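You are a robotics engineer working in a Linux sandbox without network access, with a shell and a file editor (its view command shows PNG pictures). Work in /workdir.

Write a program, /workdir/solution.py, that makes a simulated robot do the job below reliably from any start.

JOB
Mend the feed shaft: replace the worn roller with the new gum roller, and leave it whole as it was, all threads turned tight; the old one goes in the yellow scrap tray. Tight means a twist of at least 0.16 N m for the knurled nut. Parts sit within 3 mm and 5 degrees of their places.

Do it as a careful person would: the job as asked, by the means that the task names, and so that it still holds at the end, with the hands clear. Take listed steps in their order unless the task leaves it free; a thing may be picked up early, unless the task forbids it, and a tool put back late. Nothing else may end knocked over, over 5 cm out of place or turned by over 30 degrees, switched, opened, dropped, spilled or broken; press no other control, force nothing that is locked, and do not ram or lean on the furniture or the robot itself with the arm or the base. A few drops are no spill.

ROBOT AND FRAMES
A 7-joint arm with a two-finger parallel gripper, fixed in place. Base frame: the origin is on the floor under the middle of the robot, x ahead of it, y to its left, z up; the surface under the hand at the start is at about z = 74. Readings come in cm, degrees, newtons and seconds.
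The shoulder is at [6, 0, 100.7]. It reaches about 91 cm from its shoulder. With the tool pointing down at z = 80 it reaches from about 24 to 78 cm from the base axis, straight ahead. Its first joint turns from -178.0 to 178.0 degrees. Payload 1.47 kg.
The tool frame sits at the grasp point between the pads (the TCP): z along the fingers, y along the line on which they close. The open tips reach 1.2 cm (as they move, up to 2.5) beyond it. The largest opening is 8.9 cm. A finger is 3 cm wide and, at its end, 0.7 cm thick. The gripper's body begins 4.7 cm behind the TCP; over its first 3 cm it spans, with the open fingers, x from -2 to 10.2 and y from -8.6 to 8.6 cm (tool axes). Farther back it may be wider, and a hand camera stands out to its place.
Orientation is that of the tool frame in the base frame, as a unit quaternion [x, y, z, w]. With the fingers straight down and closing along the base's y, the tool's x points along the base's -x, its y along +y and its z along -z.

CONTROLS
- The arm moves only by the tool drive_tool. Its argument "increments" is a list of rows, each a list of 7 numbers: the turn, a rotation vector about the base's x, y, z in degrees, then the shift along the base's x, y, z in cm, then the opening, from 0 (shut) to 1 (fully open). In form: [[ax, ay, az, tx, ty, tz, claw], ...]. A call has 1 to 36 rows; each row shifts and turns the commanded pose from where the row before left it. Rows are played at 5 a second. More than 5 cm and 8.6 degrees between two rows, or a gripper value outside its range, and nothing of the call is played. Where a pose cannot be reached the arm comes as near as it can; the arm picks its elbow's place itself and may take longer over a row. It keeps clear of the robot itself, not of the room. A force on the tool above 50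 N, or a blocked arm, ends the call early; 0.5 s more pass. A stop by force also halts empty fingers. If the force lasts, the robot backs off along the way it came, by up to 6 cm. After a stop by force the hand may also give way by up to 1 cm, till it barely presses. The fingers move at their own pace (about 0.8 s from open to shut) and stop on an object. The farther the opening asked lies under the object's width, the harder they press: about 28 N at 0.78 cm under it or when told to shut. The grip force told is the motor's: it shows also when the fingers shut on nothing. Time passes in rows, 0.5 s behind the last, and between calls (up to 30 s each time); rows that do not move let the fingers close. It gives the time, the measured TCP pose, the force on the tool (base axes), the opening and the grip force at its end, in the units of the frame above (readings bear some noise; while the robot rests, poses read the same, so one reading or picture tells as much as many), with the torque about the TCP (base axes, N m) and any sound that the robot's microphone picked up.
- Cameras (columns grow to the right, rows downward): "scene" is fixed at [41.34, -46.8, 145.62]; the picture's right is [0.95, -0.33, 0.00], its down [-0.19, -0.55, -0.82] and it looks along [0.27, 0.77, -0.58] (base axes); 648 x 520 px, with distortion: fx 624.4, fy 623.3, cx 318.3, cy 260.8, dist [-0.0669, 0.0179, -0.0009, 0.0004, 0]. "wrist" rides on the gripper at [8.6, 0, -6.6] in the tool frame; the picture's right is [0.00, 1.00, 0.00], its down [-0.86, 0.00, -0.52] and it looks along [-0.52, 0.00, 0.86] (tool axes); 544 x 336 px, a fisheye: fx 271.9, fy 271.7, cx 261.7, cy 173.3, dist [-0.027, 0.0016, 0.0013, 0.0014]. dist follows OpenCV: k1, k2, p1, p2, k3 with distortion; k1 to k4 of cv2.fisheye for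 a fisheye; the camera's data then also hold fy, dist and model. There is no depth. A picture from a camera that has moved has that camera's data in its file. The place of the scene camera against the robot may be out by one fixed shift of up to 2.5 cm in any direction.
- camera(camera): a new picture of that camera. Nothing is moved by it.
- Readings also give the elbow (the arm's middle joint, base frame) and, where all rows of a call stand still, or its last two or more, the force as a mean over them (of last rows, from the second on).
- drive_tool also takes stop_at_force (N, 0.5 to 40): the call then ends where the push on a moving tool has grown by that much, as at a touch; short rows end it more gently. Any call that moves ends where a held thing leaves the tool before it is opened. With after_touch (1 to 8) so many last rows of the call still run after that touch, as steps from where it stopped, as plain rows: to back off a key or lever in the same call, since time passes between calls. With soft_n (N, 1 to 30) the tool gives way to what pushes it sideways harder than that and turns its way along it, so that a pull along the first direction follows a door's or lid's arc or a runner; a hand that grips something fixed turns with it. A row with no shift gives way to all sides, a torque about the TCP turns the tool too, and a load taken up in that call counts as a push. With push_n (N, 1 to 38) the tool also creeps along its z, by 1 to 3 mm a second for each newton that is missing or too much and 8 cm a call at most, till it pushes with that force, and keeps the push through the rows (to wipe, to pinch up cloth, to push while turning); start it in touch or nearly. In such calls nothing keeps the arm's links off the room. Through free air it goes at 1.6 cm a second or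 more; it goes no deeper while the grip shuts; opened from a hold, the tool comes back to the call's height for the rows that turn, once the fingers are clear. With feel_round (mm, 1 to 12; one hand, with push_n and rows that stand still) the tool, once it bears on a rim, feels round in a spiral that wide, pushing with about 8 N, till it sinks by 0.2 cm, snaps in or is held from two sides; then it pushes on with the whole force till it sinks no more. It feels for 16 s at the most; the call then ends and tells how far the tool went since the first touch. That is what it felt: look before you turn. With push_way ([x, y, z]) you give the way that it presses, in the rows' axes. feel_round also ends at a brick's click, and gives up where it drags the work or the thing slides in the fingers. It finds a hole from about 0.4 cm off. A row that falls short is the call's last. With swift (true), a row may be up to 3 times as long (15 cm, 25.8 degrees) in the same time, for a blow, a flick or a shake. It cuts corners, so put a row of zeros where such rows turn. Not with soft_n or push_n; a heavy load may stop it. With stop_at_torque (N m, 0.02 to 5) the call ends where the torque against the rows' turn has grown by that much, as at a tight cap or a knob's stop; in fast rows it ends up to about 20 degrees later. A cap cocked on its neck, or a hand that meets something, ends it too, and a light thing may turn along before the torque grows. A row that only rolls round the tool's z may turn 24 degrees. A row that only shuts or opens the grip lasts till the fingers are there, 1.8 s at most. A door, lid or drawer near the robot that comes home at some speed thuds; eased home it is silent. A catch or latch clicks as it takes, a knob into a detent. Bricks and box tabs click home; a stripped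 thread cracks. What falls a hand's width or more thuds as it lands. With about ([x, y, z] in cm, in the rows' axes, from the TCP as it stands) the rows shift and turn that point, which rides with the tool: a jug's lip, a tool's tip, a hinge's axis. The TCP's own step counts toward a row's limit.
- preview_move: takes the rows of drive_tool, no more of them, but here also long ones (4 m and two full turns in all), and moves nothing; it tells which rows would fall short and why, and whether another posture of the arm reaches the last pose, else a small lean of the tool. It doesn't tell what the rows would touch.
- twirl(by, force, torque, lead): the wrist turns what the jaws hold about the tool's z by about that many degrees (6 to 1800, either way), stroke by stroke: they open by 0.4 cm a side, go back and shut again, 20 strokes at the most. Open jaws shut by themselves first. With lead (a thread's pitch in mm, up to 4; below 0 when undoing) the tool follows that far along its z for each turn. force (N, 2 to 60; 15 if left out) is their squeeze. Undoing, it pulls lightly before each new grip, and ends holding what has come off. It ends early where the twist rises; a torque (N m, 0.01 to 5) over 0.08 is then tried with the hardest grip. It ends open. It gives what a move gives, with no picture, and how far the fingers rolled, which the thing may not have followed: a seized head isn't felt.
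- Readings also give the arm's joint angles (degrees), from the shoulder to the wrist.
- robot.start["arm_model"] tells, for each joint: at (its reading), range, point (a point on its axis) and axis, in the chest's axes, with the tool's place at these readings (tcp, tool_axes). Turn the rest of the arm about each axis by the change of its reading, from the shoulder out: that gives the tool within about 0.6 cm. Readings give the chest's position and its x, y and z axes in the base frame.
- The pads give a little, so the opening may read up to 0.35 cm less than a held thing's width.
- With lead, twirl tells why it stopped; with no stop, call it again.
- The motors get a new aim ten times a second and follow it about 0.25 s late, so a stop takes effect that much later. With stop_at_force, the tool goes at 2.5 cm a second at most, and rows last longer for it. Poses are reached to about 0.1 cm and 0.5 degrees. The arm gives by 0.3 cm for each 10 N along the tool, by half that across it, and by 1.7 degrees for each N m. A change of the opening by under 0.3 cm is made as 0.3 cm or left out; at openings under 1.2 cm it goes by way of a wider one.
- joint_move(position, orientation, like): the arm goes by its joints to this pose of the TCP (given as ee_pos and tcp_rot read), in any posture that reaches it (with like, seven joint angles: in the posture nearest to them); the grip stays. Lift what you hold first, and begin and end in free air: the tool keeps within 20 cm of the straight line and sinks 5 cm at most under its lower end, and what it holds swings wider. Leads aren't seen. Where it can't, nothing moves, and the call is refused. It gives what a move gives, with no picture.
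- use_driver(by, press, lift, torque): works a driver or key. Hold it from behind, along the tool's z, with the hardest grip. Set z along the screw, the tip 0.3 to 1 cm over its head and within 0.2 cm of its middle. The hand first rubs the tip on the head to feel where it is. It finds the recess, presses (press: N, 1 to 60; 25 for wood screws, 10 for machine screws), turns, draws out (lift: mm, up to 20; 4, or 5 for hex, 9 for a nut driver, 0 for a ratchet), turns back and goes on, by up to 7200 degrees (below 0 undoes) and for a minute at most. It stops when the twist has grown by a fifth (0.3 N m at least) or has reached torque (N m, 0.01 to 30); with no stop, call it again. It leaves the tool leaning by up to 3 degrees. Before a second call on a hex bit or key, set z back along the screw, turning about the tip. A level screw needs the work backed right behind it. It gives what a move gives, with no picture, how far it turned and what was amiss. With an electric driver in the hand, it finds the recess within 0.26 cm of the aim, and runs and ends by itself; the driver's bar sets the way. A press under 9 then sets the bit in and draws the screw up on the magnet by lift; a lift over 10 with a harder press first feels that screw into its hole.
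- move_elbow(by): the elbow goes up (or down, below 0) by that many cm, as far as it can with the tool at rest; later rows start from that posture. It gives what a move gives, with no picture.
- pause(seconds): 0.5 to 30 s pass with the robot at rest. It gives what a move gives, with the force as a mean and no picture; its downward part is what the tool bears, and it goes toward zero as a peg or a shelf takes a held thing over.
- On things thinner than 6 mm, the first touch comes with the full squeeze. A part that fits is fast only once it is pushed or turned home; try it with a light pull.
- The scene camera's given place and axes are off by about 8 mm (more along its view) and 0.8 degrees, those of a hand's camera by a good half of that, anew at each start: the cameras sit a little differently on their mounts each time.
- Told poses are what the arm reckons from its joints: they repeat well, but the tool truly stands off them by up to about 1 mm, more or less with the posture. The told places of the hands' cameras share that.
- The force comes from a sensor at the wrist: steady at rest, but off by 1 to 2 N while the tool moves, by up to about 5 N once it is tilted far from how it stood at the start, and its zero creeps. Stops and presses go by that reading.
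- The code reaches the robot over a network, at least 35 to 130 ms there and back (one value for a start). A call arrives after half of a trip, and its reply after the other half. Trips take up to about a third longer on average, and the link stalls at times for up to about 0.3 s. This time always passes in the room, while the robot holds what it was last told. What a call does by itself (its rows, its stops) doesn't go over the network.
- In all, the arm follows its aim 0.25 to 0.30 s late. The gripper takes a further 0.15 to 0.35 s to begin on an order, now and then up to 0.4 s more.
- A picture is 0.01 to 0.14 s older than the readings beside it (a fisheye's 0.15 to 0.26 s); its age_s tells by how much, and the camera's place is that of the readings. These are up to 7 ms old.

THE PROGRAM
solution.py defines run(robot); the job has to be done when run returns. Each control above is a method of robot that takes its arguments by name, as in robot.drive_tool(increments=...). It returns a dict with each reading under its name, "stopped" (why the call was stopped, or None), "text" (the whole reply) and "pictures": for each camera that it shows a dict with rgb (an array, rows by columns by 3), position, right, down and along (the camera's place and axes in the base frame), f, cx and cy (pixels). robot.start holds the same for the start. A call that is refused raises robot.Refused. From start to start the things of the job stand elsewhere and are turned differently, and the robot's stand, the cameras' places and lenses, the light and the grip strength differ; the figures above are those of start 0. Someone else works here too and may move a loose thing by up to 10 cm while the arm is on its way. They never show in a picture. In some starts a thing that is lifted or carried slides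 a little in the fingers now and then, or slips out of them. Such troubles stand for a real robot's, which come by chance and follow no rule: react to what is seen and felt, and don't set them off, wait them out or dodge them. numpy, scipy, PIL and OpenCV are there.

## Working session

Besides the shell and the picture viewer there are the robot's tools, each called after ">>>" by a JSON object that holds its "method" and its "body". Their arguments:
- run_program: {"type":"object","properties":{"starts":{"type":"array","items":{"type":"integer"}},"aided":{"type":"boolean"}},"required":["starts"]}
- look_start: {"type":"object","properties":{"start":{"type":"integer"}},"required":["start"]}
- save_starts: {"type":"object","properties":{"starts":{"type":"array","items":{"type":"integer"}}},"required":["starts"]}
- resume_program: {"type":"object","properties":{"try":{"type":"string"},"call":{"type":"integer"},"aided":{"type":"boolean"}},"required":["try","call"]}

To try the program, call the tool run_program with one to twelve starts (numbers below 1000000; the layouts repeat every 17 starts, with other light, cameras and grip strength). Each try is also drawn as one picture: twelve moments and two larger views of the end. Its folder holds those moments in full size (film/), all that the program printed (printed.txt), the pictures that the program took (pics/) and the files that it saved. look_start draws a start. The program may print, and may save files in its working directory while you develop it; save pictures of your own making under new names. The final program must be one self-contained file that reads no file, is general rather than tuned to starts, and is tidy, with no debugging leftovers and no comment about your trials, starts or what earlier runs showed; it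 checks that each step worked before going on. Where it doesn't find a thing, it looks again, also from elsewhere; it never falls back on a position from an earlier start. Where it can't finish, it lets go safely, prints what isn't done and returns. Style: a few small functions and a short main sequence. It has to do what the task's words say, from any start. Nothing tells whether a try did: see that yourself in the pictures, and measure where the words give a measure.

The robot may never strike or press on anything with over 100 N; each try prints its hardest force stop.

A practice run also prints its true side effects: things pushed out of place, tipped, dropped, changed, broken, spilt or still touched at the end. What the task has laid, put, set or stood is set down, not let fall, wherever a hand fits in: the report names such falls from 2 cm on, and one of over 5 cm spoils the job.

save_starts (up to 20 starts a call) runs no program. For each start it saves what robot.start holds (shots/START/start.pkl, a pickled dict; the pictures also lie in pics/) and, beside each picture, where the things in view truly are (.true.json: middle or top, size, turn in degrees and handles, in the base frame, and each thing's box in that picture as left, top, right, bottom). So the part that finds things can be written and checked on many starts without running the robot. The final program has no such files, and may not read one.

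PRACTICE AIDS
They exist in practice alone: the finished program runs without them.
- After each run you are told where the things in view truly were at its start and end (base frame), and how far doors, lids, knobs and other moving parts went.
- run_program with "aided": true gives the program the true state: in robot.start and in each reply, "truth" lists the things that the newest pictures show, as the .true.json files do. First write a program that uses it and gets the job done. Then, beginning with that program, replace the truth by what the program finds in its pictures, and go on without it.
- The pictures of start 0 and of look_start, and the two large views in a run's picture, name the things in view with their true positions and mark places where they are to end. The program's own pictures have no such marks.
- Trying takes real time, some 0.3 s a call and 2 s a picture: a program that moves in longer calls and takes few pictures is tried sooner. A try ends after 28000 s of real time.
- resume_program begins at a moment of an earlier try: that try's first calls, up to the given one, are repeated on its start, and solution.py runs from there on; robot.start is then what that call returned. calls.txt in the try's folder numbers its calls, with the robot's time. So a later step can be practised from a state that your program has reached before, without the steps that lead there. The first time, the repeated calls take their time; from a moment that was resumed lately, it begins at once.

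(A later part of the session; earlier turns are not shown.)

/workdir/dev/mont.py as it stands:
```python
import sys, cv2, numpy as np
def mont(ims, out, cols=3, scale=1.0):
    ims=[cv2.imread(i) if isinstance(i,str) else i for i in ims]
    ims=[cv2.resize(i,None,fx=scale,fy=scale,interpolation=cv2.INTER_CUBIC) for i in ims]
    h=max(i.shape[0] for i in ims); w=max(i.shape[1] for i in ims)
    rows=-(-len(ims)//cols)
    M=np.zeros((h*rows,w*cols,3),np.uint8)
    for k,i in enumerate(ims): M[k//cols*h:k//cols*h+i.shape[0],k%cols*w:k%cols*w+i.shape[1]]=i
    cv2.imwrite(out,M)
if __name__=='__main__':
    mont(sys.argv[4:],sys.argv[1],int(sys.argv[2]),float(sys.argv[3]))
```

>>> {"method": "resume_program", "body": {"try": "003_start0", "call": 36, "aided": true}}

```text
start 0: the program ran to its end; ended at 244 s after 11 calls; force stops 0; side effects: fs nut is still touched; picture: runs/004_start0/film.png
truly, at the start (base frame, cm): shaft bearing middle [66.0, 20.0, 78.5], turned -90.0 degrees; brass spacer middle [66.0, 20.0, 79.9], turned -90.0 degrees; gum roller middle [56.4, 22.4, 75.4], turned -96.0 degrees; grooved pulley middle [66.0, 20.0, 84.4], turned -90.0 degrees; gum roller middle [66.0, 20.0, 86.7], turned -90.0 degrees; shaft bearing middle [66.0, 20.0, 88.6], turned -90.0 degrees; timing pulley middle [66.0, 20.0, 90.2], turned -90.0 degrees; knurled nut middle [66.0, 20.0, 92.0], turned -90.0 degrees; worn roller middle [66.0, 20.0, 82.1], turned -90.0 degrees; yellow scrap tray top [67.0, 46.0, 74.4], turned -90.0 degrees
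truly, at the end (base frame, cm): shaft bearing middle [66.0, 20.0, 78.5], turned -90.0 degrees; brass spacer middle [66.0, 20.0, 79.9], turned -90.0 degrees; gum roller middle [56.4, 22.4, 75.4], turned -96.0 degrees; grooved pulley middle [66.0, 20.0, 84.4], turned -90.0 degrees; gum roller middle [66.0, 20.0, 86.7], turned -90.0 degrees; shaft bearing middle [66.0, 20.0, 88.6], turned -90.0 degrees; timing pulley middle [66.0, 20.0, 90.2], turned -90.0 degrees; knurled nut middle [61.5, 20.1, 94.5], turned 83.0 degrees; worn roller middle [66.0, 20.0, 82.1], turned -90.0 degrees; yellow scrap tray top [67.0, 46.0, 74.4], turned -90.0 degrees; scrap tray middle [67.0, 46.0, 75.7], turned -90.0 degrees; leaflet middle [91.1, 10.0, 87.3], turned -75.0 degrees
twirl | t 238.8 p [65.98, 20.0, 95.45] q [-0.088, 0.996, 0.006, 0.003] F [-0.6, 0.3, 0.0] T [-0.04, -0.1, 0.0] w 3.12 ff 28.0 stop it has come off its thread and is still held pics []
: [[1.0, 0.0, 0.0], [0.0, 1.0, 0.0], [0.0, 0.0, 1.0]]
fingers rolled: -210.0
strokes: 2
stopped: it has come off its thread and is still held
   TRUTH {'name': 'knurled nut', 'centre': [66.0, 20.0, 93.4], 'size': [3.2, 3.2, 1.4], 'yaw': 90.0, 'tilt': 1, 'foot_top_z': [92.6, 94.1]}
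go | t 239.8 p [65.95, 19.98, 96.46] q [-0.088, 0.996, 0.005, 0.002] F [-0.3, 0.5, -0.2] T [-0.08, -0.05, 0.0] w 3.12 ff 27.2 stop None pics []
   TRUTH {'name': 'knurled nut', 'centre': [65.9, 20.0, 94.4], 'size': [3.2, 3.2, 1.4], 'yaw': 90.0, 'tilt': 1, 'foot_top_z': [93.7, 95.2]}
go | t 240.8 p [65.97, 19.91, 98.46] q [-0.088, 0.996, 0.006, 0.003] F [-0.4, -0.1, -0.1] T [0.02, -0.06, 0.01] w 3.12 ff 28.4 stop None pics []
   TRUTH {'name': 'knurled nut', 'centre': [66.0, 20.0, 96.4], 'size': [3.2, 3.2, 1.4], 'yaw': 90.0, 'tilt': 1, 'foot_top_z': [95.7, 97.2]}
go | t 241.7 p [65.96, 19.95, 101.33] q [-0.088, 0.996, 0.005, 0.001] F [-0.6, 0.1, -0.4] T [-0.02, -0.1, 0.0] w 3.12 ff 28.1 stop None pics []
   TRUTH {'name': 'knurled nut', 'centre': [66.0, 20.0, 99.4], 'size': [3.2, 3.2, 1.4], 'yaw': 90.0, 'tilt': 1, 'foot_top_z': [98.6, 100.1]}
go | t 243.2 p [59.98, 19.97, 100.15] q [-0.002, 0.965, -0.001, 0.261] F [-0.1, 0.3, 0.7] T [-0.04, 0.06, -0.03] w 3.12 ff 27.2 stop None pics []
go | t 244.3 p [60.06, 20.07, 96.04] q [0.001, 0.924, 0.001, 0.383] F [0.2, 0.6, 1.0] T [-0.06, 0.15, -0.06] w 3.12 ff 28.1 stop None pics []
```

```bash
cd /workdir; ls runs; cat runs/004*/printed.txt; python3 dev/mont.py pics/a.png 2 1.7 $(ls runs/004*/pics/*wrist.png | tail -4)
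```

```text
002_start0
003_start0
004_start0
twirl | t 238.8 p [65.98, 20.0, 95.45] q [-0.088, 0.996, 0.006, 0.003] F [-0.6, 0.3, 0.0] T [-0.04, -0.1, 0.0] w 3.12 ff 28.0 stop it has come off its thread and is still held pics []
: [[1.0, 0.0, 0.0], [0.0, 1.0, 0.0], [0.0, 0.0, 1.0]]
fingers rolled: -210.0
strokes: 2
stopped: it has come off its thread and is still held
   TRUTH {'name': 'knurled nut', 'centre': [66.0, 20.0, 93.4], 'size': [3.2, 3.2, 1.4], 'yaw': 90.0, 'tilt': 1, 'foot_top_z': [92.6, 94.1]}
go | t 239.8 p [65.95, 19.98, 96.46] q [-0.088, 0.996, 0.005, 0.002] F [-0.3, 0.5, -0.2] T [-0.08, -0.05, 0.0] w 3.12 ff 27.2 stop None pics []
   TRUTH {'name': 'knurled nut', 'centre': [65.9, 20.0, 94.4], 'size': [3.2, 3.2, 1.4], 'yaw': 90.0, 'tilt': 1, 'foot_top_z': [93.7, 95.2]}
go | t 240.8 p [65.97, 19.91, 98.46] q [-0.088, 0.996, 0.006, 0.003] F [-0.4, -0.1, -0.1] T [0.02, -0.06, 0.01] w 3.12 ff 28.4 stop None pics []
   TRUTH {'name': 'knurled nut', 'centre': [66.0, 20.0, 96.4], 'size': [3.2, 3.2, 1.4], 'yaw': 90.0, 'tilt': 1, 'foot_top_z': [95.7, 97.2]}
go | t 241.7 p [65.96, 19.95, 101.33] q [-0.088, 0.996, 0.005, 0.001] F [-0.6, 0.1, -0.4] T [-0.02, -0.1, 0.0] w 3.12 ff 28.1 stop None pics []
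   TRUTH {'name': 'knurled nut', 'centre': [66.0, 20.0, 99.4], 'size': [3.2, 3.2, 1.4], 'yaw': 90.0, 'tilt': 1, 'foot_top_z': [98.6, 100.1]}
go | t 243.2 p [59.98, 19.97, 100.15] q [-0.002, 0.965, -0.001, 0.261] F [-0.1, 0.3, 0.7] T [-0.04, 0.06, -0.03] w 3.12 ff 27.2 stop None pics []
go | t 244.3 p [60.06, 20.07, 96.04] q [0.001, 0.924, 0.001, 0.383] F [0.2, 0.6, 1.0] T [-0.06, 0.15, -0.06] w 3.12 ff 28.1 stop None pics []
```

View /workdir/pics/a.png

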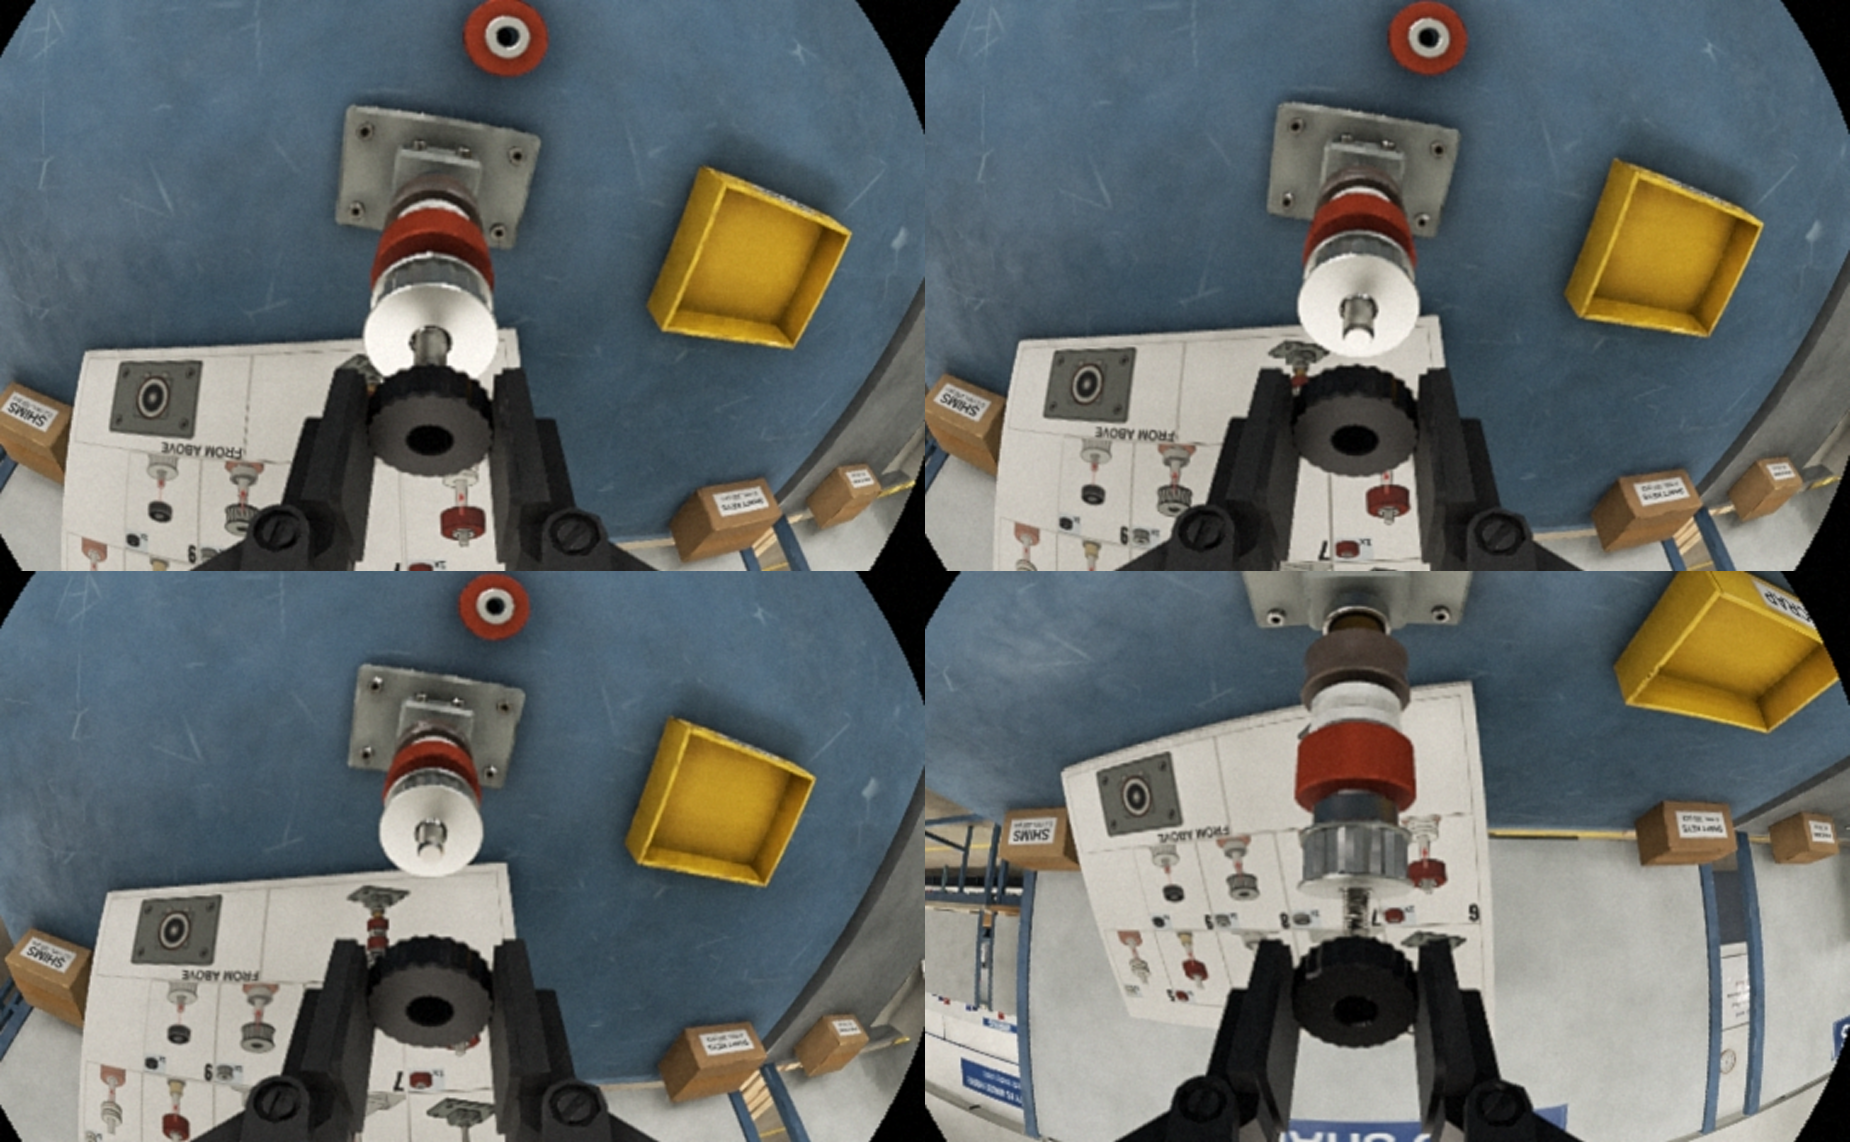

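```bash
cd /workdir; ls -la --time-style=full-iso runs/004_start0 | head; tail -12 runs/004_start0/calls.txt; ls runs/004_start0/pics
```

```text
total 4004
drwxr-xr-x 4 agent agent    4096 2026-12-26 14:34:46.145431786 +0000 .
drwxr-xr-x 5 agent agent    4096 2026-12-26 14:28:41.249448173 +0000 ..
-rw-r--r-- 1 agent agent     934 1970-01-01 00:00:00.000000000 +0000 calls.txt
drwxr-xr-x 2 agent agent    4096 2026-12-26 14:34:46.137431786 +0000 film
-rw-r--r-- 1 agent agent 1314135 1970-01-01 00:00:00.000000000 +0000 film.png
-rw-r--r-- 1 agent agent 2753423 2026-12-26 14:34:07.989948720 +0000 log.pkl
drwxr-xr-x 2 agent agent    4096 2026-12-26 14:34:07.971712015 +0000 pics
-rw-r--r-- 1 agent agent    1608 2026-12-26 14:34:05.533852854 +0000 printed.txt
-rw-r--r-- 1 agent agent    2628 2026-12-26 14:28:41.258917136 +0000 solution.py
36 221.4 s twirl
37 238.8 s twirl
38 238.9 s camera
39 239.8 s drive_tool
40 239.9 s camera
41 240.8 s drive_tool
42 240.9 s camera
43 241.7 s drive_tool
44 241.8 s camera
45 243.2 s drive_tool
46 244.3 s drive_tool
47 244.4 s camera
048_wrist.json
048_wrist.png
050_wrist.json
050_wrist.png
052_wrist.json
052_wrist.png
054_wrist.json
054_wrist.png
057_wrist.json
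057_wrist.png
```

```bash
cd /workdir; cat > dev/base2.py <<'E'
import numpy as np, pickle, cv2, time
from scipy.spatial.transform import Rotation as Rot

def tool_rot(az, tilt=0.0):
    return Rot.from_euler('z', az, degrees=True) * Rot.from_euler('y', 180 - tilt, degrees=True)
def tip(w):
    s = (w / 2 - 0.894) / 5.5
    return 1.2 + 5.5 * np.sqrt(1 - s * s) - 4.204
UP = np.array([0, 0, 1.])
class Arm:
    def __init__(s, robot):
        s.r = robot; s.last = robot.start; s.claw = 1.0; s.log = []; s.sync(); s.t0 = time.time()
    def sync(s): s.cp, s.cR = s.p, s.R
    @property
    def p(s): return np.array(s.last['ee_pos'], float)
    @property
    def R(s): return Rot.from_quat(s.last['tcp_rot'])
    def note(s, tag, r):
        if 'ee_pos' in r: s.last = r
        e = (s.R * s.cR.inv()).as_rotvec(degrees=True)
        print(f"{tag}|{r.get('time')} p{r.get('ee_pos')} e{np.round(s.p - s.cp, 2).tolist()} {np.round(e, 1).tolist()} F{r.get('mean force', r.get('wrist_force'))} T{r.get('torque')} w{r.get('gripper_width')} ff{r.get('finger_force')}", r.get('stopped') or '', {k: v for k, v in r.items() if k not in KNOWN} or '')
        return r
    def drive(s, rows, tag, **kw):
        rows = [[float(x) for x in a] for a in rows]
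        r = s.r.drive_tool(increments=rows, **kw)
        for a in rows:
            s.cp = s.cp + a[3:6]; s.cR = Rot.from_rotvec(a[:3], degrees=True) * s.cR
        s.note(tag, r)
        if r['stopped'] or 'soft_n' in kw or 'push_n' in kw: s.sync()
        return r
    def go(s, p, R=None, claw=None, step=4.5, astep=8.0, tag='go', still=0, **kw):
        if claw is not None: s.claw = claw
        d = np.array(p, float) - s.cp
        w = np.zeros(3) if R is None else (R * s.cR.inv()).as_rotvec(degrees=True)
        n = int(max(1, np.ceil(np.linalg.norm(d) / step), np.ceil(np.linalg.norm(w) / astep)))
        rows = [list(w / n) + list(d / n) + [s.claw]] * n + [[0] * 6 + [s.claw]] * still
        while rows:
            r = s.drive(rows[:36], tag, **kw); rows = rows[36:]
            if r['stopped']: break
        return r
    def grip(s, claw, n=1, **kw):
        s.claw = claw
        return s.drive([[0, 0, 0, 0, 0, 0, claw]] * n, 'grip', **kw)
    def pic(s, name, cam='wrist', show=None):
        r = s.r.camera(camera=cam)
        s.log.append(dict(name=name, cam=cam, pic=r['pictures'][cam], p=s.p, q=s.R.as_quat(), w=s.last['gripper_width'], truth=r.get('truth')))
        for t in r.get('truth', []):
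            if t['name'] == show: print('   TRUTH', name, t['centre'], 'tilt', t['tilt'])
        return r['pictures'][cam]
    def save(s):
        pickle.dump(s.log, open('log.pkl', 'wb'))
KNOWN = {'stopped', 'text', 'time', 'ee_pos', 'tcp_rot', 'wrist_force', 'torque', 'gripper_width', 'finger_force', 'joint angles', 'elbow', "joints allow a turn about the tool's z of", 'chest position', 'chest axes', 'truth', 'pictures', 'mean force'}
# name: dia, height, seat, tilt, x0, h
PARTS = {'nut': (3.2, 1.4, 91.3, 0, 0, 0.2, 'knurled nut'), 'timing': (4.2, 2.0, 89.2, 0, 0, 0.2, 'timing pulley'), 'bearing': (3.2, 1.1, 88.1, 0, 0, 0.2, 'shaft bearing'),
         'gum': (4.6, 2.8, 85.3, 0, 0, 1.0, 'gum roller'), 'groove': (3.7, 1.8, 83.5, 35, 1.0, 0.5, 'grooved pulley'), 'worn': (4.6, 2.8, 80.7, 35, 0.3, 1.0, 'worn roller'), 'new': (4.6, 2.8, 80.7, 35, 0.3, 1.0, 'gum roller')}
def pose(name, xy, z, az=0):
    D, H, seat, t, x0, h, _ = PARTS[name]
    R = tool_rot(az, t)
    return np.array([xy[0], xy[1], z + h]) - R.apply([x0, 0, tip(D)]), R
E
cat dev/base2.py > solution.py; cat >> solution.py <<'E'
S = (66, 20)
SPOT = {'nut': (62, -12), 'timing': (54, -12), 'bearing': (54, -3), 'gum': (62, -3), 'groove': (60, 6), 'worn': (67, 46)}
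def put(a, n):
    z = 74.4 if n == 'worn' else 74
    a.go(*pose(n, SPOT[n], 94), still=1)
    a.go(*pose(n, SPOT[n], z + 1), still=1); a.pic(n + '_low')
    a.go(*pose(n, SPOT[n], z - 0.4), stop_at_force=3, step=0.25, tag='down')
    a.grip((PARTS[n][0] + 1.6) / 8.9); a.pic(n + '_rel', show=PARTS[n][6])
    a.go(*pose(n, SPOT[n], z + 4), still=1); a.pic(n + '_tab', show=PARTS[n][6])
    a.go(*pose(n, SPOT[n], 95))
def take(a, n):
    D, H, seat = PARTS[n][:3]
    a.go(*pose(n, S, 95), claw=(D + 1.6) / 8.9, still=1); a.pic(n + '_above')
    a.go(*pose(n, S, seat), stop_at_force=6, still=1, tag='reach'); a.pic(n + '_around')
    a.grip(0, 3); a.pic(n + '_grip')
    a.go(*pose(n, S, 96), stop_at_force=15, still=1, tag='lift'); a.pic(n + '_held', show=PARTS[n][6])
def run(robot):
    a = Arm(robot); a.claw = 0
    a.go(a.cp + [0, 0, 3], still=1); a.pic('nut_held')
    put(a, 'nut')
    for n in ('timing', 'bearing', 'gum', 'groove', 'worn'):
        take(a, n); put(a, n); print('real', time.time() - a.t0)
    a.save()
E
```

```text
(no output)
```

>>> {"method": "resume_program", "body": {"try": "004_start0", "call": 37, "aided": true}}

```text
start 0: the program ran to its end; ended at 370 s after 96 calls; force stops 0; side effects: none; picture: runs/005_start0/film.png
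truly, at the start (base frame, cm): shaft bearing middle [66.0, 20.0, 78.5], turned -90.0 degrees; brass spacer middle [66.0, 20.0, 79.9], turned -90.0 degrees; gum roller middle [56.4, 22.4, 75.4], turned -96.0 degrees; grooved pulley middle [66.0, 20.0, 84.4], turned -90.0 degrees; gum roller middle [66.0, 20.0, 86.7], turned -90.0 degrees; shaft bearing middle [66.0, 20.0, 88.6], turned -90.0 degrees; timing pulley middle [66.0, 20.0, 90.2], turned -90.0 degrees; knurled nut middle [66.0, 20.0, 92.0], turned -90.0 degrees; worn roller middle [66.0, 20.0, 82.1], turned -90.0 degrees; yellow scrap tray top [67.0, 46.0, 74.4], turned -90.0 degrees
truly, at the end (base frame, cm): shaft bearing middle [66.0, 20.0, 78.5], turned -90.0 degrees; brass spacer middle [66.0, 20.0, 79.9], turned -90.0 degrees; gum roller middle [56.4, 22.4, 75.4], turned -96.0 degrees; grooved pulley middle [60.0, 6.0, 74.9], turned -90.0 degrees; gum roller middle [62.0, -3.0, 75.4], turned -85.0 degrees; shaft bearing middle [54.1, -2.9, 74.5], turned -90.0 degrees; worn roller middle [67.0, 46.1, 75.8], turned -90.0 degrees; yellow scrap tray top [67.1, 46.1, 74.4], turned -90.0 degrees; scrap tray middle [67.1, 46.1, 75.7], turned -90.0 degrees
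pped in row 6: the force on the tool changed by as much as was asked; the commanded pose now lies on the row's line, as far along as the tool got {'stopped in row 6': "the force on the tool changed by as much as was asked; the commanded pose now lies on the row's line, as far along as the tool got"}
grip|339.4 p[59.48, 5.98, 77.06] e[0.0, 0.0, -0.01] [0.0, 0.0, -0.0] F[0.03, 0.34, 1.05] T[-0.04, 0.07, -0.02] w5.24 ff0.0  
   TRUTH groove_rel [60.0, 6.0, 74.9] tilt 0
go|340.5 p[59.41, 6.11, 81.04] e[-0.03, 0.11, -0.01] [-0.1, -0.0, 0.1] F[0.1, 0.2, 0.7] T[-0.03, 0.07, -0.02] w5.24 ff0.1  
   TRUTH groove_tab [60.0, 6.0, 74.9] tilt 0
go|342.1 p[59.37, 6.01, 97.95] e[-0.07, 0.01, -0.1] [-0.1, 0.3, -0.0] F[-0.1, 0.8, 0.6] T[-0.08, 0.04, -0.05] w5.24 ff0.1  
real 187.63568997383118
go|343.8 p[64.91, 20.1, 98.0] e[-0.01, 0.1, -0.07] [-0.1, 0.2, -0.0] F[-0.1, 0.2, 1.0] T[-0.02, 0.05, -0.01] w6.16 ff0.1  
reach|350.4 p[64.84, 20.05, 83.76] e[-0.08, 0.05, -0.01] [-0.1, 0.2, -0.0] F[0.0, 0.2, 0.9] T[-0.03, 0.07, -0.01] w6.16 ff0.1  
grip|352.4 p[64.85, 20.01, 83.8] e[-0.07, 0.01, 0.03] [-0.2, 0.2, -0.2] F[0.17, -0.11, 1.02] T[-0.04, 0.09, -0.02] w4.61 ff28.0  
lift|359.4 p[64.91, 20.07, 99.03] e[-0.01, 0.07, -0.04] [-0.1, 0.2, -0.1] F[0.2, 0.3, 0.2] T[-0.04, 0.08, -0.03] w4.61 ff27.3  
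   TRUTH worn_held [66.0, 20.1, 97.3] tilt 0
go|361.5 p[65.89, 46.02, 97.02] e[-0.03, 0.02, -0.05] [-0.2, 0.2, -0.2] F[-0.1, 0.6, 0.3] T[-0.07, 0.06, -0.04] w4.61 ff28.2  
go|363.4 p[65.85, 46.03, 78.44] e[-0.07, 0.03, -0.03] [-0.2, 0.2, -0.2] F[0.0, 0.1, 0.3] T[-0.01, 0.06, 0.0] w4.61 ff27.7  
down|365.6 p[65.91, 46.08, 77.48] e[-0.01, 0.08, 0.41] [-0.2, 0.2, -0.2] F[0.1, 0.2, 1.0] T[-0.04, 0.06, 0.0] w4.61 ff27.9 stopped in row 6: the force on the tool changed by as much as was asked; the commanded pose now lies on the row's line, as far along as the tool got {'stopped in row 6': "the force on the tool changed by as much as was asked; the commanded pose now lies on the row's line, as far along as the tool got"}
grip|367.0 p[65.91, 46.08, 77.48] e[0.0, 0.0, 0.0] [0.0, 0.0, 0.0] F[0.2, 0.31, 0.87] T[-0.03, 0.07, -0.01] w6.16 ff0.1  
   TRUTH worn_rel [67.0, 46.1, 75.8] tilt 0
go|368.2 p[65.92, 45.94, 81.46] e[0.0, -0.06, -0.01] [0.1, 0.2, -0.1] F[0.3, 0.3, 0.6] T[-0.04, 0.08, -0.02] w6.16 ff0.2  
   TRUTH worn_tab [67.0, 46.1, 75.8] tilt 0
go|369.9 p[65.87, 45.94, 98.1] e[-0.05, -0.06, 0.03] [0.2, 0.2, -0.2] F[0.3, 0.3, 1.7] T[-0.04, 0.14, -0.03] w6.16 ff0.1  
real 232.79465770721436
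```

```bash
cd /workdir; ls runs; cat runs/005*/printed.txt
```

```text
002_start0
003_start0
004_start0
005_start0
go|239.8 p[65.99, 19.96, 98.53] e[0.02, -0.04, 0.08] [0.0, 0.0, -0.1] F[0.0, 0.6, 0.0] T[-0.09, -0.02, 0.0] w3.12 ff27.9  
go|242.5 p[61.99, -12.08, 96.78] e[-0.01, -0.08, 0.13] [-0.1, -0.2, 0.0] F[-0.5, 0.2, 0.3] T[-0.02, -0.08, 0.0] w3.12 ff28.1  
go|244.3 p[62.0, -12.03, 77.7] e[-0.0, -0.03, 0.05] [-0.1, -0.2, -0.0] F[-0.6, 0.2, 0.0] T[-0.03, -0.1, 0.0] w3.12 ff28.0  
down|246.2 p[61.99, -12.05, 76.77] e[-0.01, -0.05, 0.52] [-0.1, -0.2, -0.0] F[-0.6, 0.1, 0.8] T[-0.01, -0.08, 0.01] w3.12 ff27.8 stopped in row 6: the force on the tool changed by as much as was asked; the commanded pose now lies on the row's line, as far along as the tool got {'stopped in row 6': "the force on the tool changed by as much as was asked; the commanded pose now lies on the row's line, as far along as the tool got"}
grip|247.6 p[61.99, -12.05, 76.77] e[0.0, 0.0, 0.0] [0.0, 0.0, 0.0] F[-0.45, 0.05, 0.51] T[-0.01, -0.06, 0.01] w4.76 ff0.0  
   TRUTH nut_rel [62.0, -12.0, 74.7] tilt 0
go|248.7 p[61.96, -11.95, 80.67] e[-0.04, 0.05, 0.02] [-0.1, 0.0, -0.0] F[-0.4, 0.4, 0.1] T[-0.05, -0.06, 0.01] w4.76 ff0.0  
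   TRUTH nut_tab [62.0, -12.0, 74.7] tilt 0
go|250.2 p[61.93, -11.98, 97.63] e[-0.07, 0.02, -0.02] [-0.0, 0.0, 0.1] F[-0.4, -0.3, 0.2] T[0.03, -0.07, 0.01] w4.76 ff0.1  
go|252.7 p[65.94, 20.1, 97.55] e[-0.06, 0.1, -0.01] [-0.1, 0.1, 0.2] F[-0.6, 0.4, 0.4] T[-0.06, -0.1, 0.01] w5.75 ff0.0  
reach|255.9 p[65.97, 20.04, 91.74] e[-0.03, 0.04, -0.02] [-0.1, 0.0, 0.1] F[-0.4, 0.0, 0.3] T[0.0, -0.08, 0.0] w5.75 ff0.0  
grip|257.6 p[65.97, 20.03, 91.74] e[-0.03, 0.03, -0.02] [-0.1, 0.0, 0.1] F[-0.13, -0.08, 0.6] T[-0.02, -0.05, 0.01] w4.2 ff27.7  
lift|261.2 p[65.98, 20.0, 98.56] e[-0.02, 0.0, -0.0] [-0.1, 0.0, 0.1] F[-0.2, 0.0, -0.1] T[0.0, -0.04, 0.01] w4.2 ff27.3  
   TRUTH timing_held [66.0, 20.0, 97.0] tilt 0
go|263.9 p[54.0, -11.98, 96.62] e[0.0, 0.02, 0.06] [-0.1, 0.0, 0.1] F[-0.6, 0.1, -0.2] T[0.0, -0.1, 0.0] w4.2 ff27.2  
go|265.7 p[53.96, -11.97, 77.6] e[-0.04, 0.03, 0.04] [-0.1, 0.0, 0.2] F[-0.2, -0.1, 0.0] T[0.02, -0.04, 0.0] w4.2 ff27.5  
down|267.6 p[54.01, -11.98, 76.55] e[0.01, 0.02, 0.39] [-0.1, 0.0, 0.1] F[-0.6, 0.0, 0.4] T[-0.01, -0.08, 0.0] w4.2 ff27.5 stopped in row 6: the force on the tool changed by as much as was asked; the commanded pose now lies on the row's line, as far along as the tool got {'stopped in row 6': "the force on the tool changed by as much as was asked; the commanded pose now lies on the row's line, as far along as the tool got"}
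grip|268.9 p[54.01, -11.98, 76.55] e[0.0, 0.0, 0.0] [0.0, 0.0, 0.0] F[-0.49, 0.05, 0.42] T[-0.01, -0.1, 0.01] w5.75 ff0.1  
   TRUTH timing_rel [54.0, -12.0, 75.0] tilt 0
go|270.0 p[53.95, -11.97, 80.62] e[-0.05, 0.03, 0.06] [-0.1, 0.0, 0.1] F[-0.4, 0.3, 0.0] T[-0.05, -0.07, 0.0] w5.75 ff0.1  
   TRUTH timing_tab [54.0, -12.0, 75.0] tilt 0
go|271.6 p[53.96, -11.94, 97.61] e[-0.04, 0.06, 0.05] [-0.1, 0.0, 0.2] F[-0.5, 0.2, 0.0] T[-0.02, -0.07, 0.0] w5.75 ff0.0  
real 61.57150316238403
go|274.2 p[65.94, 20.0, 97.66] e[-0.06, 0.0, 0.01] [-0.1, 0.0, 0.1] F[-0.2, -0.1, 0.3] T[0.0, -0.04, 0.01] w4.76 ff0.0  
reach|277.9 p[65.95, 19.98, 90.79] e[-0.05, -0.02, 0.04] [-0.1, 0.0, 0.1] F[-0.3, 0.0, 0.4] T[0.01, -0.05, 0.01] w4.76 ff0.1  
grip|279.6 p[65.96, 19.98, 90.75] e[-0.04, -0.02, -0.0] [-0.1, 0.0, 0.1] F[-0.42, 0.13, 0.58] T[-0.05, -0.07, 0.01] w3.21 ff27.9  
lift|283.6 p[65.94, 20.04, 98.62] e[-0.06, 0.04, -0.03] [-0.1, 0.0, 0.1] F[-0.5, 0.2, -0.2] T[-0.03, -0.08, 0.0] w3.21 ff27.7  
   TRUTH bearing_held [66.0, 20.0, 78.5] tilt 0
   TRUTH bearing_held [66.0, 20.0, 96.5] tilt 0
go|285.7 p[53.97, -2.98, 96.68] e[-0.03, 0.02, 0.03] [-0.0, 0.2, 0.1] F[-0.3, 0.4, 0.0] T[-0.07, -0.05, 0.0] w3.21 ff27.6  
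go|287.5 p[53.92, -2.97, 77.59] e[-0.08, 0.03, -0.06] [-0.0, 0.1, 0.1] F[-0.3, 0.5, -0.1] T[-0.06, -0.06, 0.01] w3.21 ff27.4  
down|289.6 p[54.0, -2.94, 76.66] e[0.0, 0.06, 0.41] [-0.0, 0.1, 0.1] F[-0.5, 0.2, 0.8] T[-0.05, -0.08, 0.0] w3.21 ff28.2 stopped in row 6: the force on the tool changed by as much as was asked; the commanded pose now lies on the row's line, as far along as the tool got {'stopped in row 6': "the force on the tool changed by as much as was asked; the commanded pose now lies on the row's line, as far along as the tool got"}
grip|290.8 p[54.0, -2.94, 76.66] e[0.0, 0.0, 0.0] [0.0, 0.0, 0.0] F[-0.34, 0.32, 0.4] T[-0.05, -0.08, 0.01] w4.76 ff0.0  
   TRUTH bearing_rel [66.0, 20.0, 78.5] tilt 0
   TRUTH bearing_rel [54.1, -2.9, 74.5] tilt 0
go|291.9 p[53.97, -3.04, 80.61] e[-0.03, -0.04, -0.04] [-0.0, 0.1, 0.1] F[-0.5, 0.5, 0.3] T[-0.08, -0.08, 0.0] w4.76 ff0.0  
   TRUTH bearing_tab [66.0, 20.0, 78.5] tilt 0
   TRUTH bearing_tab [54.1, -2.9, 74.5] tilt 0
go|293.4 p[53.97, -2.95, 97.61] e[-0.03, 0.05, -0.04] [-0.0, 0.0, 0.1] F[-0.3, -0.1, 0.6] T[0.02, -0.06, 0.01] w4.76 ff0.0  
real 101.1154842376709
go|295.6 p[66.01, 19.93, 98.31] e[0.01, -0.07, -0.0] [0.1, 0.1, -0.1] F[-0.2, 0.2, 0.3] T[-0.02, -0.05, 0.0] w6.16 ff0.1  
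reach|300.3 p[65.93, 19.97, 88.59] e[-0.07, -0.03, -0.02] [0.2, 0.1, -0.1] F[0.2, 0.1, 0.4] T[-0.02, 0.02, 0.0] w6.16 ff0.1  
grip|302.2 p[65.93, 19.99, 88.63] e[-0.07, -0.01, 0.02] [0.2, 0.1, -0.1] F[-0.14, 0.11, 0.48] T[-0.03, -0.05, 0.01] w4.61 ff28.3  
lift|307.4 p[65.94, 19.94, 99.32] e[-0.06, -0.06, 0.01] [0.2, 0.1, -0.1] F[-0.2, 0.0, -0.7] T[0.0, -0.04, 0.0] w4.56 ff26.7  
   TRUTH gum_held [56.4, 22.4, 75.4] tilt 0
   TRUTH gum_held [66.0, 20.0, 97.3] tilt 0
go|309.7 p[61.93, -3.01, 97.3] e[-0.07, -0.01, -0.01] [0.2, 0.1, -0.1] F[-0.3, -0.2, -0.4] T[0.03, -0.06, 0.01] w4.56 ff27.4  
go|311.5 p[61.92, -3.02, 78.28] e[-0.08, -0.02, -0.03] [0.2, 0.0, 0.0] F[-0.2, -0.3, -0.2] T[0.03, -0.04, 0.0] w4.56 ff26.8  
down|313.5 p[61.93, -3.09, 77.37] e[-0.07, -0.09, 0.46] [0.2, 0.1, -0.1] F[-0.4, -0.2, 0.8] T[0.01, -0.06, 0.01] w4.56 ff26.8 stopped in row 6: the force on the tool changed by as much as was asked; the commanded pose now lies on the row's line, as far along as the tool got {'stopped in row 6': "the force on the tool changed by as much as was asked; the commanded pose now lies on the row's line, as far along as the tool got"}
grip|314.7 p[61.93, -3.09, 77.37] e[0.0, 0.0, 0.0] [0.0, 0.0, 0.0] F[-0.49, -0.07, 0.55] T[0.02, -0.09, 0.01] w6.16 ff0.0  
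   TRUTH gum_rel [56.4, 22.4, 75.4] tilt 0
   TRUTH gum_rel [62.0, -3.0, 75.4] tilt 0
go|315.8 p[62.04, -2.95, 81.36] e[0.04, 0.05, 0.05] [-0.3, -0.1, 0.0] F[-0.8, 0.2, 0.5] T[-0.03, -0.13, 0.0] w6.16 ff0.2  
   TRUTH gum_tab [56.4, 22.4, 75.4] tilt 0
   TRUTH gum_tab [62.0, -3.0, 75.4] tilt 0
go|317.3 p[62.02, -2.9, 98.3] e[0.02, 0.1, -0.01] [-0.2, -0.1, -0.0] F[-0.4, 0.0, 0.4] T[0.0, -0.07, 0.01] w6.16 ff0.0  
real 142.55882930755615
go|319.5 p[65.43, 20.1, 98.07] e[-0.01, 0.1, 0.02] [-0.2, -0.0, 0.2] F[0.1, 0.4, 0.9] T[-0.05, 0.08, -0.03] w5.24 ff0.1  
reach|325.0 p[65.46, 20.0, 86.54] e[0.02, 0.0, -0.01] [-0.2, 0.1, 0.2] F[0.1, 0.5, 1.2] T[-0.05, 0.11, -0.03] w5.24 ff0.0  
grip|326.7 p[65.45, 19.99, 86.56] e[0.01, -0.01, 0.01] [-0.2, 0.1, 0.2] F[-0.14, 0.28, 1.22] T[-0.03, 0.08, -0.02] w3.68 ff27.8  
lift|332.6 p[65.4, 20.07, 99.07] e[-0.04, 0.07, 0.02] [-0.2, -0.0, 0.2] F[0.1, 0.5, 0.6] T[-0.05, 0.08, -0.03] w3.68 ff27.3  
   TRUTH groove_held [66.0, 20.1, 96.9] tilt 0
go|334.3 p[59.44, 6.06, 97.08] e[0.0, 0.06, 0.03] [-0.1, -0.2, -0.0] F[0.0, 0.7, 0.7] T[-0.08, 0.07, -0.06] w3.68 ff27.4  
go|336.2 p[59.43, 6.02, 78.05] e[-0.01, 0.02, 0.0] [-0.0, -0.3, 0.1] F[-0.2, 0.3, 0.8] T[-0.03, 0.06, -0.02] w3.68 ff28.1  
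down|338.2 p[59.48, 5.98, 77.07] e[0.04, -0.02, 0.42] [-0.0, -0.3, 0.1] F[-0.1, 0.3, 1.5] T[-0.04, 0.08, -0.03] w3.68 ff27.8 stopped in row 6: the force on the tool changed by as much as was asked; the commanded pose now lies on the row's line, as far along as the tool got {'stopped in row 6': "the force on the tool changed by as much as was asked; the commanded pose now lies on the row's line, as far along as the tool got"}
grip|339.4 p[59.48, 5.98, 77.06] e[0.0, 0.0, -0.01] [0.0, 0.0, -0.0] F[0.03, 0.34, 1.05] T[-0.04, 0.07, -0.02] w5.24 ff0.0  
   TRUTH groove_rel [60.0, 6.0, 74.9] tilt 0
go|340.5 p[59.41, 6.11, 81.04] e[-0.03, 0.11, -0.01] [-0.1, -0.0, 0.1] F[0.1, 0.2, 0.7] T[-0.03, 0.07, -0.02] w5.24 ff0.1  
   TRUTH groove_tab [60.0, 6.0, 74.9] tilt 0
go|342.1 p[59.37, 6.01, 97.95] e[-0.07, 0.01, -0.1] [-0.1, 0.3, -0.0] F[-0.1, 0.8, 0.6] T[-0.08, 0.04, -0.05] w5.24 ff0.1  
real 187.63568997383118
go|343.8 p[64.91, 20.1, 98.0] e[-0.01, 0.1, -0.07] [-0.1, 0.2, -0.0] F[-0.1, 0.2, 1.0] T[-0.02, 0.05, -0.01] w6.16 ff0.1  
reach|350.4 p[64.84, 20.05, 83.76] e[-0.08, 0.05, -0.01] [-0.1, 0.2, -0.0] F[0.0, 0.2, 0.9] T[-0.03, 0.07, -0.01] w6.16 ff0.1  
grip|352.4 p[64.85, 20.01, 83.8] e[-0.07, 0.01, 0.03] [-0.2, 0.2, -0.2] F[0.17, -0.11, 1.02] T[-0.04, 0.09, -0.02] w4.61 ff28.0  
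lift|359.4 p[64.91, 20.07, 99.03] e[-0.01, 0.07, -0.04] [-0.1, 0.2, -0.1] F[0.2, 0.3, 0.2] T[-0.04, 0.08, -0.03] w4.61 ff27.3  
   TRUTH worn_held [66.0, 20.1, 97.3] tilt 0
go|361.5 p[65.89, 46.02, 97.02] e[-0.03, 0.02, -0.05] [-0.2, 0.2, -0.2] F[-0.1, 0.6, 0.3] T[-0.07, 0.06, -0.04] w4.61 ff28.2  
go|363.4 p[65.85, 46.03, 78.44] e[-0.07, 0.03, -0.03] [-0.2, 0.2, -0.2] F[0.0, 0.1, 0.3] T[-0.01, 0.06, 0.0] w4.61 ff27.7  
down|365.6 p[65.91, 46.08, 77.48] e[-0.01, 0.08, 0.41] [-0.2, 0.2, -0.2] F[0.1, 0.2, 1.0] T[-0.04, 0.06, 0.0] w4.61 ff27.9 stopped in row 6: the force on the tool changed by as much as was asked; the commanded pose now lies on the row's line, as far along as the tool got {'stopped in row 6': "the force on the tool changed by as much as was asked; the commanded pose now lies on the row's line, as far along as the tool got"}
grip|367.0 p[65.91, 46.08, 77.48] e[0.0, 0.0, 0.0] [0.0, 0.0, 0.0] F[0.2, 0.31, 0.87] T[-0.03, 0.07, -0.01] w6.16 ff0.1  
   TRUTH worn_rel [67.0, 46.1, 75.8] tilt 0
go|368.2 p[65.92, 45.94, 81.46] e[0.0, -0.06, -0.01] [0.1, 0.2, -0.1] F[0.3, 0.3, 0.6] T[-0.04, 0.08, -0.02] w6.16 ff0.2  
   TRUTH worn_tab [67.0, 46.1, 75.8] tilt 0
go|369.9 p[65.87, 45.94, 98.1] e[-0.05, -0.06, 0.03] [0.2, 0.2, -0.2] F[0.3, 0.3, 1.7] T[-0.04, 0.14, -0.03] w6.16 ff0.1  
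real 232.79465770721436
```

```bash
cd /workdir; tail -2 runs/005_start0/calls.txt; sed -i "s/r.get('stopped') or '', {k: v for k, v in r.items() if k not in KNOWN} or '')/(r.get('stopped') or '')[:STOPLEN], {k: v for k, v in r.items() if k not in KNOWN and not k.startswith('stopped')} or '')/" dev/base2.py; echo "STOPLEN = 45" >> dev/base2.py
cat dev/base2.py > solution.py; cat >> solution.py <<'E'
S = np.array((66., 20))
SPOT = {'nut': (62, -12), 'timing': (54, -12), 'bearing': (54.1, -2.9), 'gum': (62, -3), 'groove': (60, 6), 'new': (56.4, 22.4)}
def pick(a, n):
    D = PARTS[n][0]
    a.go(*pose(n, SPOT[n], 94), claw=(D + 1.6) / 8.9)
    a.go(*pose(n, SPOT[n], 77), still=1)
    a.go(*pose(n, SPOT[n], 74), stop_at_force=6, still=1, tag='reach')
    a.grip(0, 3)
    a.go(*pose(n, SPOT[n], 94))
    a.go(*pose(n, S, 94), still=1); a.pic(n + '_hover', show=PARTS[n][6])
def trial(a, n, off, to=89.5):
    print('--', n, off)
    a.go(*pose(n, S + off, 93), still=1)
    r = a.go(*pose(n, S + off, to), stop_at_force=8, step=0.5, still=2, tag='ins')
    print('   bottom', round(a.p[2] - pose(n, S, 0)[0][2], 2))
    return r
def run(robot):
    a = Arm(robot); a.claw = 0.7
    pick(a, 'new')
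    for off in ((0, 0), (0.15, 0), (0.3, 0), (0.45, 0), (0, 0.15), (0, 0.3), (-0.3, 0)):
        trial(a, 'new', np.array(off))
        a.go(a.cp + [0, 0, 94 + pose('new', S, 0)[0][2] - a.cp[2]], tag='up')
    a.pic('after', show='gum roller')
    r = trial(a, 'new', np.array([0.3, -0.3]))
    r = a.drive([[0] * 7] * 3, 'feel', push_n=8, feel_round=6, push_way=[0, 0, -1]); print(r['text'].split('chest axes')[1])
    print('   bottom', round(a.p[2] - pose('new', S, 0)[0][2], 2))
    a.pic('after', show='gum roller')
    a.go(a.cp + [0, 0, 80.4 + pose('new', S, 0)[0][2] - a.cp[2]], stop_at_force=8, step=0.5, tag='slide')
    print('   bottom', round(a.p[2] - pose('new', S, 0)[0][2], 2))
    a.pic('after', show='gum roller')
    a.save()
E
```

```text
132 368.3 s camera
133 369.9 s drive_tool
```

>>> {"method": "resume_program", "body": {"try": "005_start0", "call": 133, "aided": true}}

```text
start 0: the program ran to its end; ended at 424 s after 35 calls; force stops 0; side effects: fs roller1 is still touched; picture: runs/006_start0/film.png
truly, at the start (base frame, cm): shaft bearing middle [66.0, 20.0, 78.5], turned -90.0 degrees; brass spacer middle [66.0, 20.0, 79.9], turned -90.0 degrees; gum roller middle [56.4, 22.4, 75.4], turned -96.0 degrees; grooved pulley middle [66.0, 20.0, 84.4], turned -90.0 degrees; gum roller middle [66.0, 20.0, 86.7], turned -90.0 degrees; shaft bearing middle [66.0, 20.0, 88.6], turned -90.0 degrees; timing pulley middle [66.0, 20.0, 90.2], turned -90.0 degrees; knurled nut middle [66.0, 20.0, 92.0], turned -90.0 degrees; worn roller middle [66.0, 20.0, 82.1], turned -90.0 degrees; yellow scrap tray top [67.0, 46.0, 74.4], turned -90.0 degrees
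truly, at the end (base frame, cm): shaft bearing middle [66.0, 20.0, 78.5], turned -90.0 degrees; brass spacer middle [66.0, 20.0, 79.9], turned -90.0 degrees; gum roller middle [66.0, 20.0, 90.4], turned -97.0 degrees; grooved pulley middle [60.0, 6.0, 74.9], turned -90.0 degrees; gum roller middle [62.0, -3.0, 75.4], turned -90.0 degrees; shaft bearing middle [54.0, -2.9, 74.5], turned -98.0 degrees; knurled nut middle [62.0, -12.0, 74.7], turned 80.0 degrees; worn roller middle [67.1, 46.0, 75.8], turned -90.0 degrees; yellow scrap tray top [67.0, 46.0, 74.4], turned -90.0 degrees; leaflet middle [91.1, 10.0, 87.3], turned -75.0 degrees; scrap tray middle [67.0, 46.0, 75.7], turned -90.0 degrees
  
-- new [0.   0.15]
go|400.5 p[65.02, 20.11, 96.04] e[0.1, -0.04, -0.03] [0.5, 0.2, 0.0] F[0.3, 0.3, 0.3] T[-0.05, 0.1, -0.02] w4.56 ff27.6  
ins|402.4 p[65.04, 20.0, 94.16] e[0.12, -0.15, 1.59] [0.3, 0.1, -0.1] F[-0.8, -1.2, 1.4] T[-0.09, 0.15, -0.02] w4.56 ff27.8 stopped in row 7: the force on the tool chang 
   bottom 91.09
up|403.2 p[65.01, 20.07, 97.05] e[-0.03, 0.07, -0.02] [0.1, -0.0, 0.1] F[0.1, -0.2, 0.1] T[0.0, 0.08, 0.01] w4.56 ff28.0  
-- new [0.  0.3]
go|404.2 p[64.88, 20.39, 96.13] e[-0.04, 0.09, 0.06] [-0.3, -0.2, 0.0] F[-0.4, 0.4, 2.3] T[-0.05, 0.05, -0.02] w4.56 ff27.7  
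ins|405.4 p[64.83, 20.4, 96.13] e[-0.09, 0.1, 3.56] [-0.3, -0.2, -0.1] F[-0.7, 0.0, 2.6] T[-0.07, 0.15, -0.03] w4.56 ff27.5 stopped in row 3: the force on the tool chang 
   bottom 93.06
up|406.2 p[64.93, 20.38, 97.1] e[0.1, -0.02, 0.03] [0.0, 0.0, -0.0] F[0.4, 0.0, 0.5] T[-0.01, 0.14, -0.01] w4.56 ff27.7  
-- new [-0.3  0. ]
go|407.2 p[64.74, 19.99, 96.1] e[0.12, -0.01, 0.03] [0.4, -0.2, 0.4] F[1.7, 0.0, 1.7] T[-0.03, 0.06, -0.01] w4.56 ff27.2  
ins|409.6 p[64.93, 19.94, 92.77] e[0.31, -0.06, 0.2] [0.3, -0.4, 0.3] F[4.97, -0.28, 3.22] T[-0.06, -0.06, -0.03] w4.56 ff27.8  
   bottom 89.7
up|410.5 p[64.64, 20.03, 96.99] e[0.02, 0.03, -0.08] [0.4, 0.2, 0.5] F[0.1, 0.2, 0.1] T[-0.03, 0.07, -0.01] w4.56 ff27.5  
   TRUTH after [65.7, 20.1, 95.1] tilt 1
   TRUTH after [62.0, -3.0, 75.4] tilt 0
-- new [ 0.3 -0.3]
go|411.6 p[65.29, 19.69, 96.14] e[0.07, -0.01, 0.07] [0.4, 0.1, 0.5] F[-0.6, 0.1, 3.2] T[-0.06, 0.14, -0.03] w4.56 ff27.1  
ins|412.8 p[65.25, 19.68, 96.12] e[0.03, -0.02, 3.55] [0.3, -0.2, 0.5] F[-0.7, 0.1, 2.3] T[-0.09, 0.15, -0.04] w4.56 ff27.3 stopped in row 3: the force on the tool chang 
   bottom 93.05
feel|422.2 p[64.84, 20.04, 92.38] e[-0.41, 0.36, -3.74] [-1.3, -2.2, -0.8] F[-0.34, -0.65, 5.99] T[-0.01, 0.13, -0.02] w4.56 ff27.2 stopped in row 3: it sank and bears again, or {'the tool went since the first touch': [-0.46, 0.32, -3.72]}
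: [[1.0, 0.0, 0.0], [0.0, 1.0, 0.0], [0.0, 0.0, 1.0]]
stopped in row 3: it sank and bears again, or is held from two sides; the commanded pose is now the measured one
   bottom 89.31
   TRUTH after [66.0, 20.0, 90.6] tilt 3
   TRUTH after [62.0, -3.0, 75.4] tilt 0
slide|423.5 p[64.82, 20.02, 92.24] e[-0.02, -0.02, 8.77] [0.0, 0.0, 0.0] F[0.8, -0.1, -1.1] T[0.0, 0.13, 0.0] w4.56 ff27.8 stopped in row 3: the force on the tool chang 
   bottom 89.17
   TRUTH after [66.0, 20.0, 90.4] tilt 2
   TRUTH after [62.0, -3.0, 75.4] tilt 0
```

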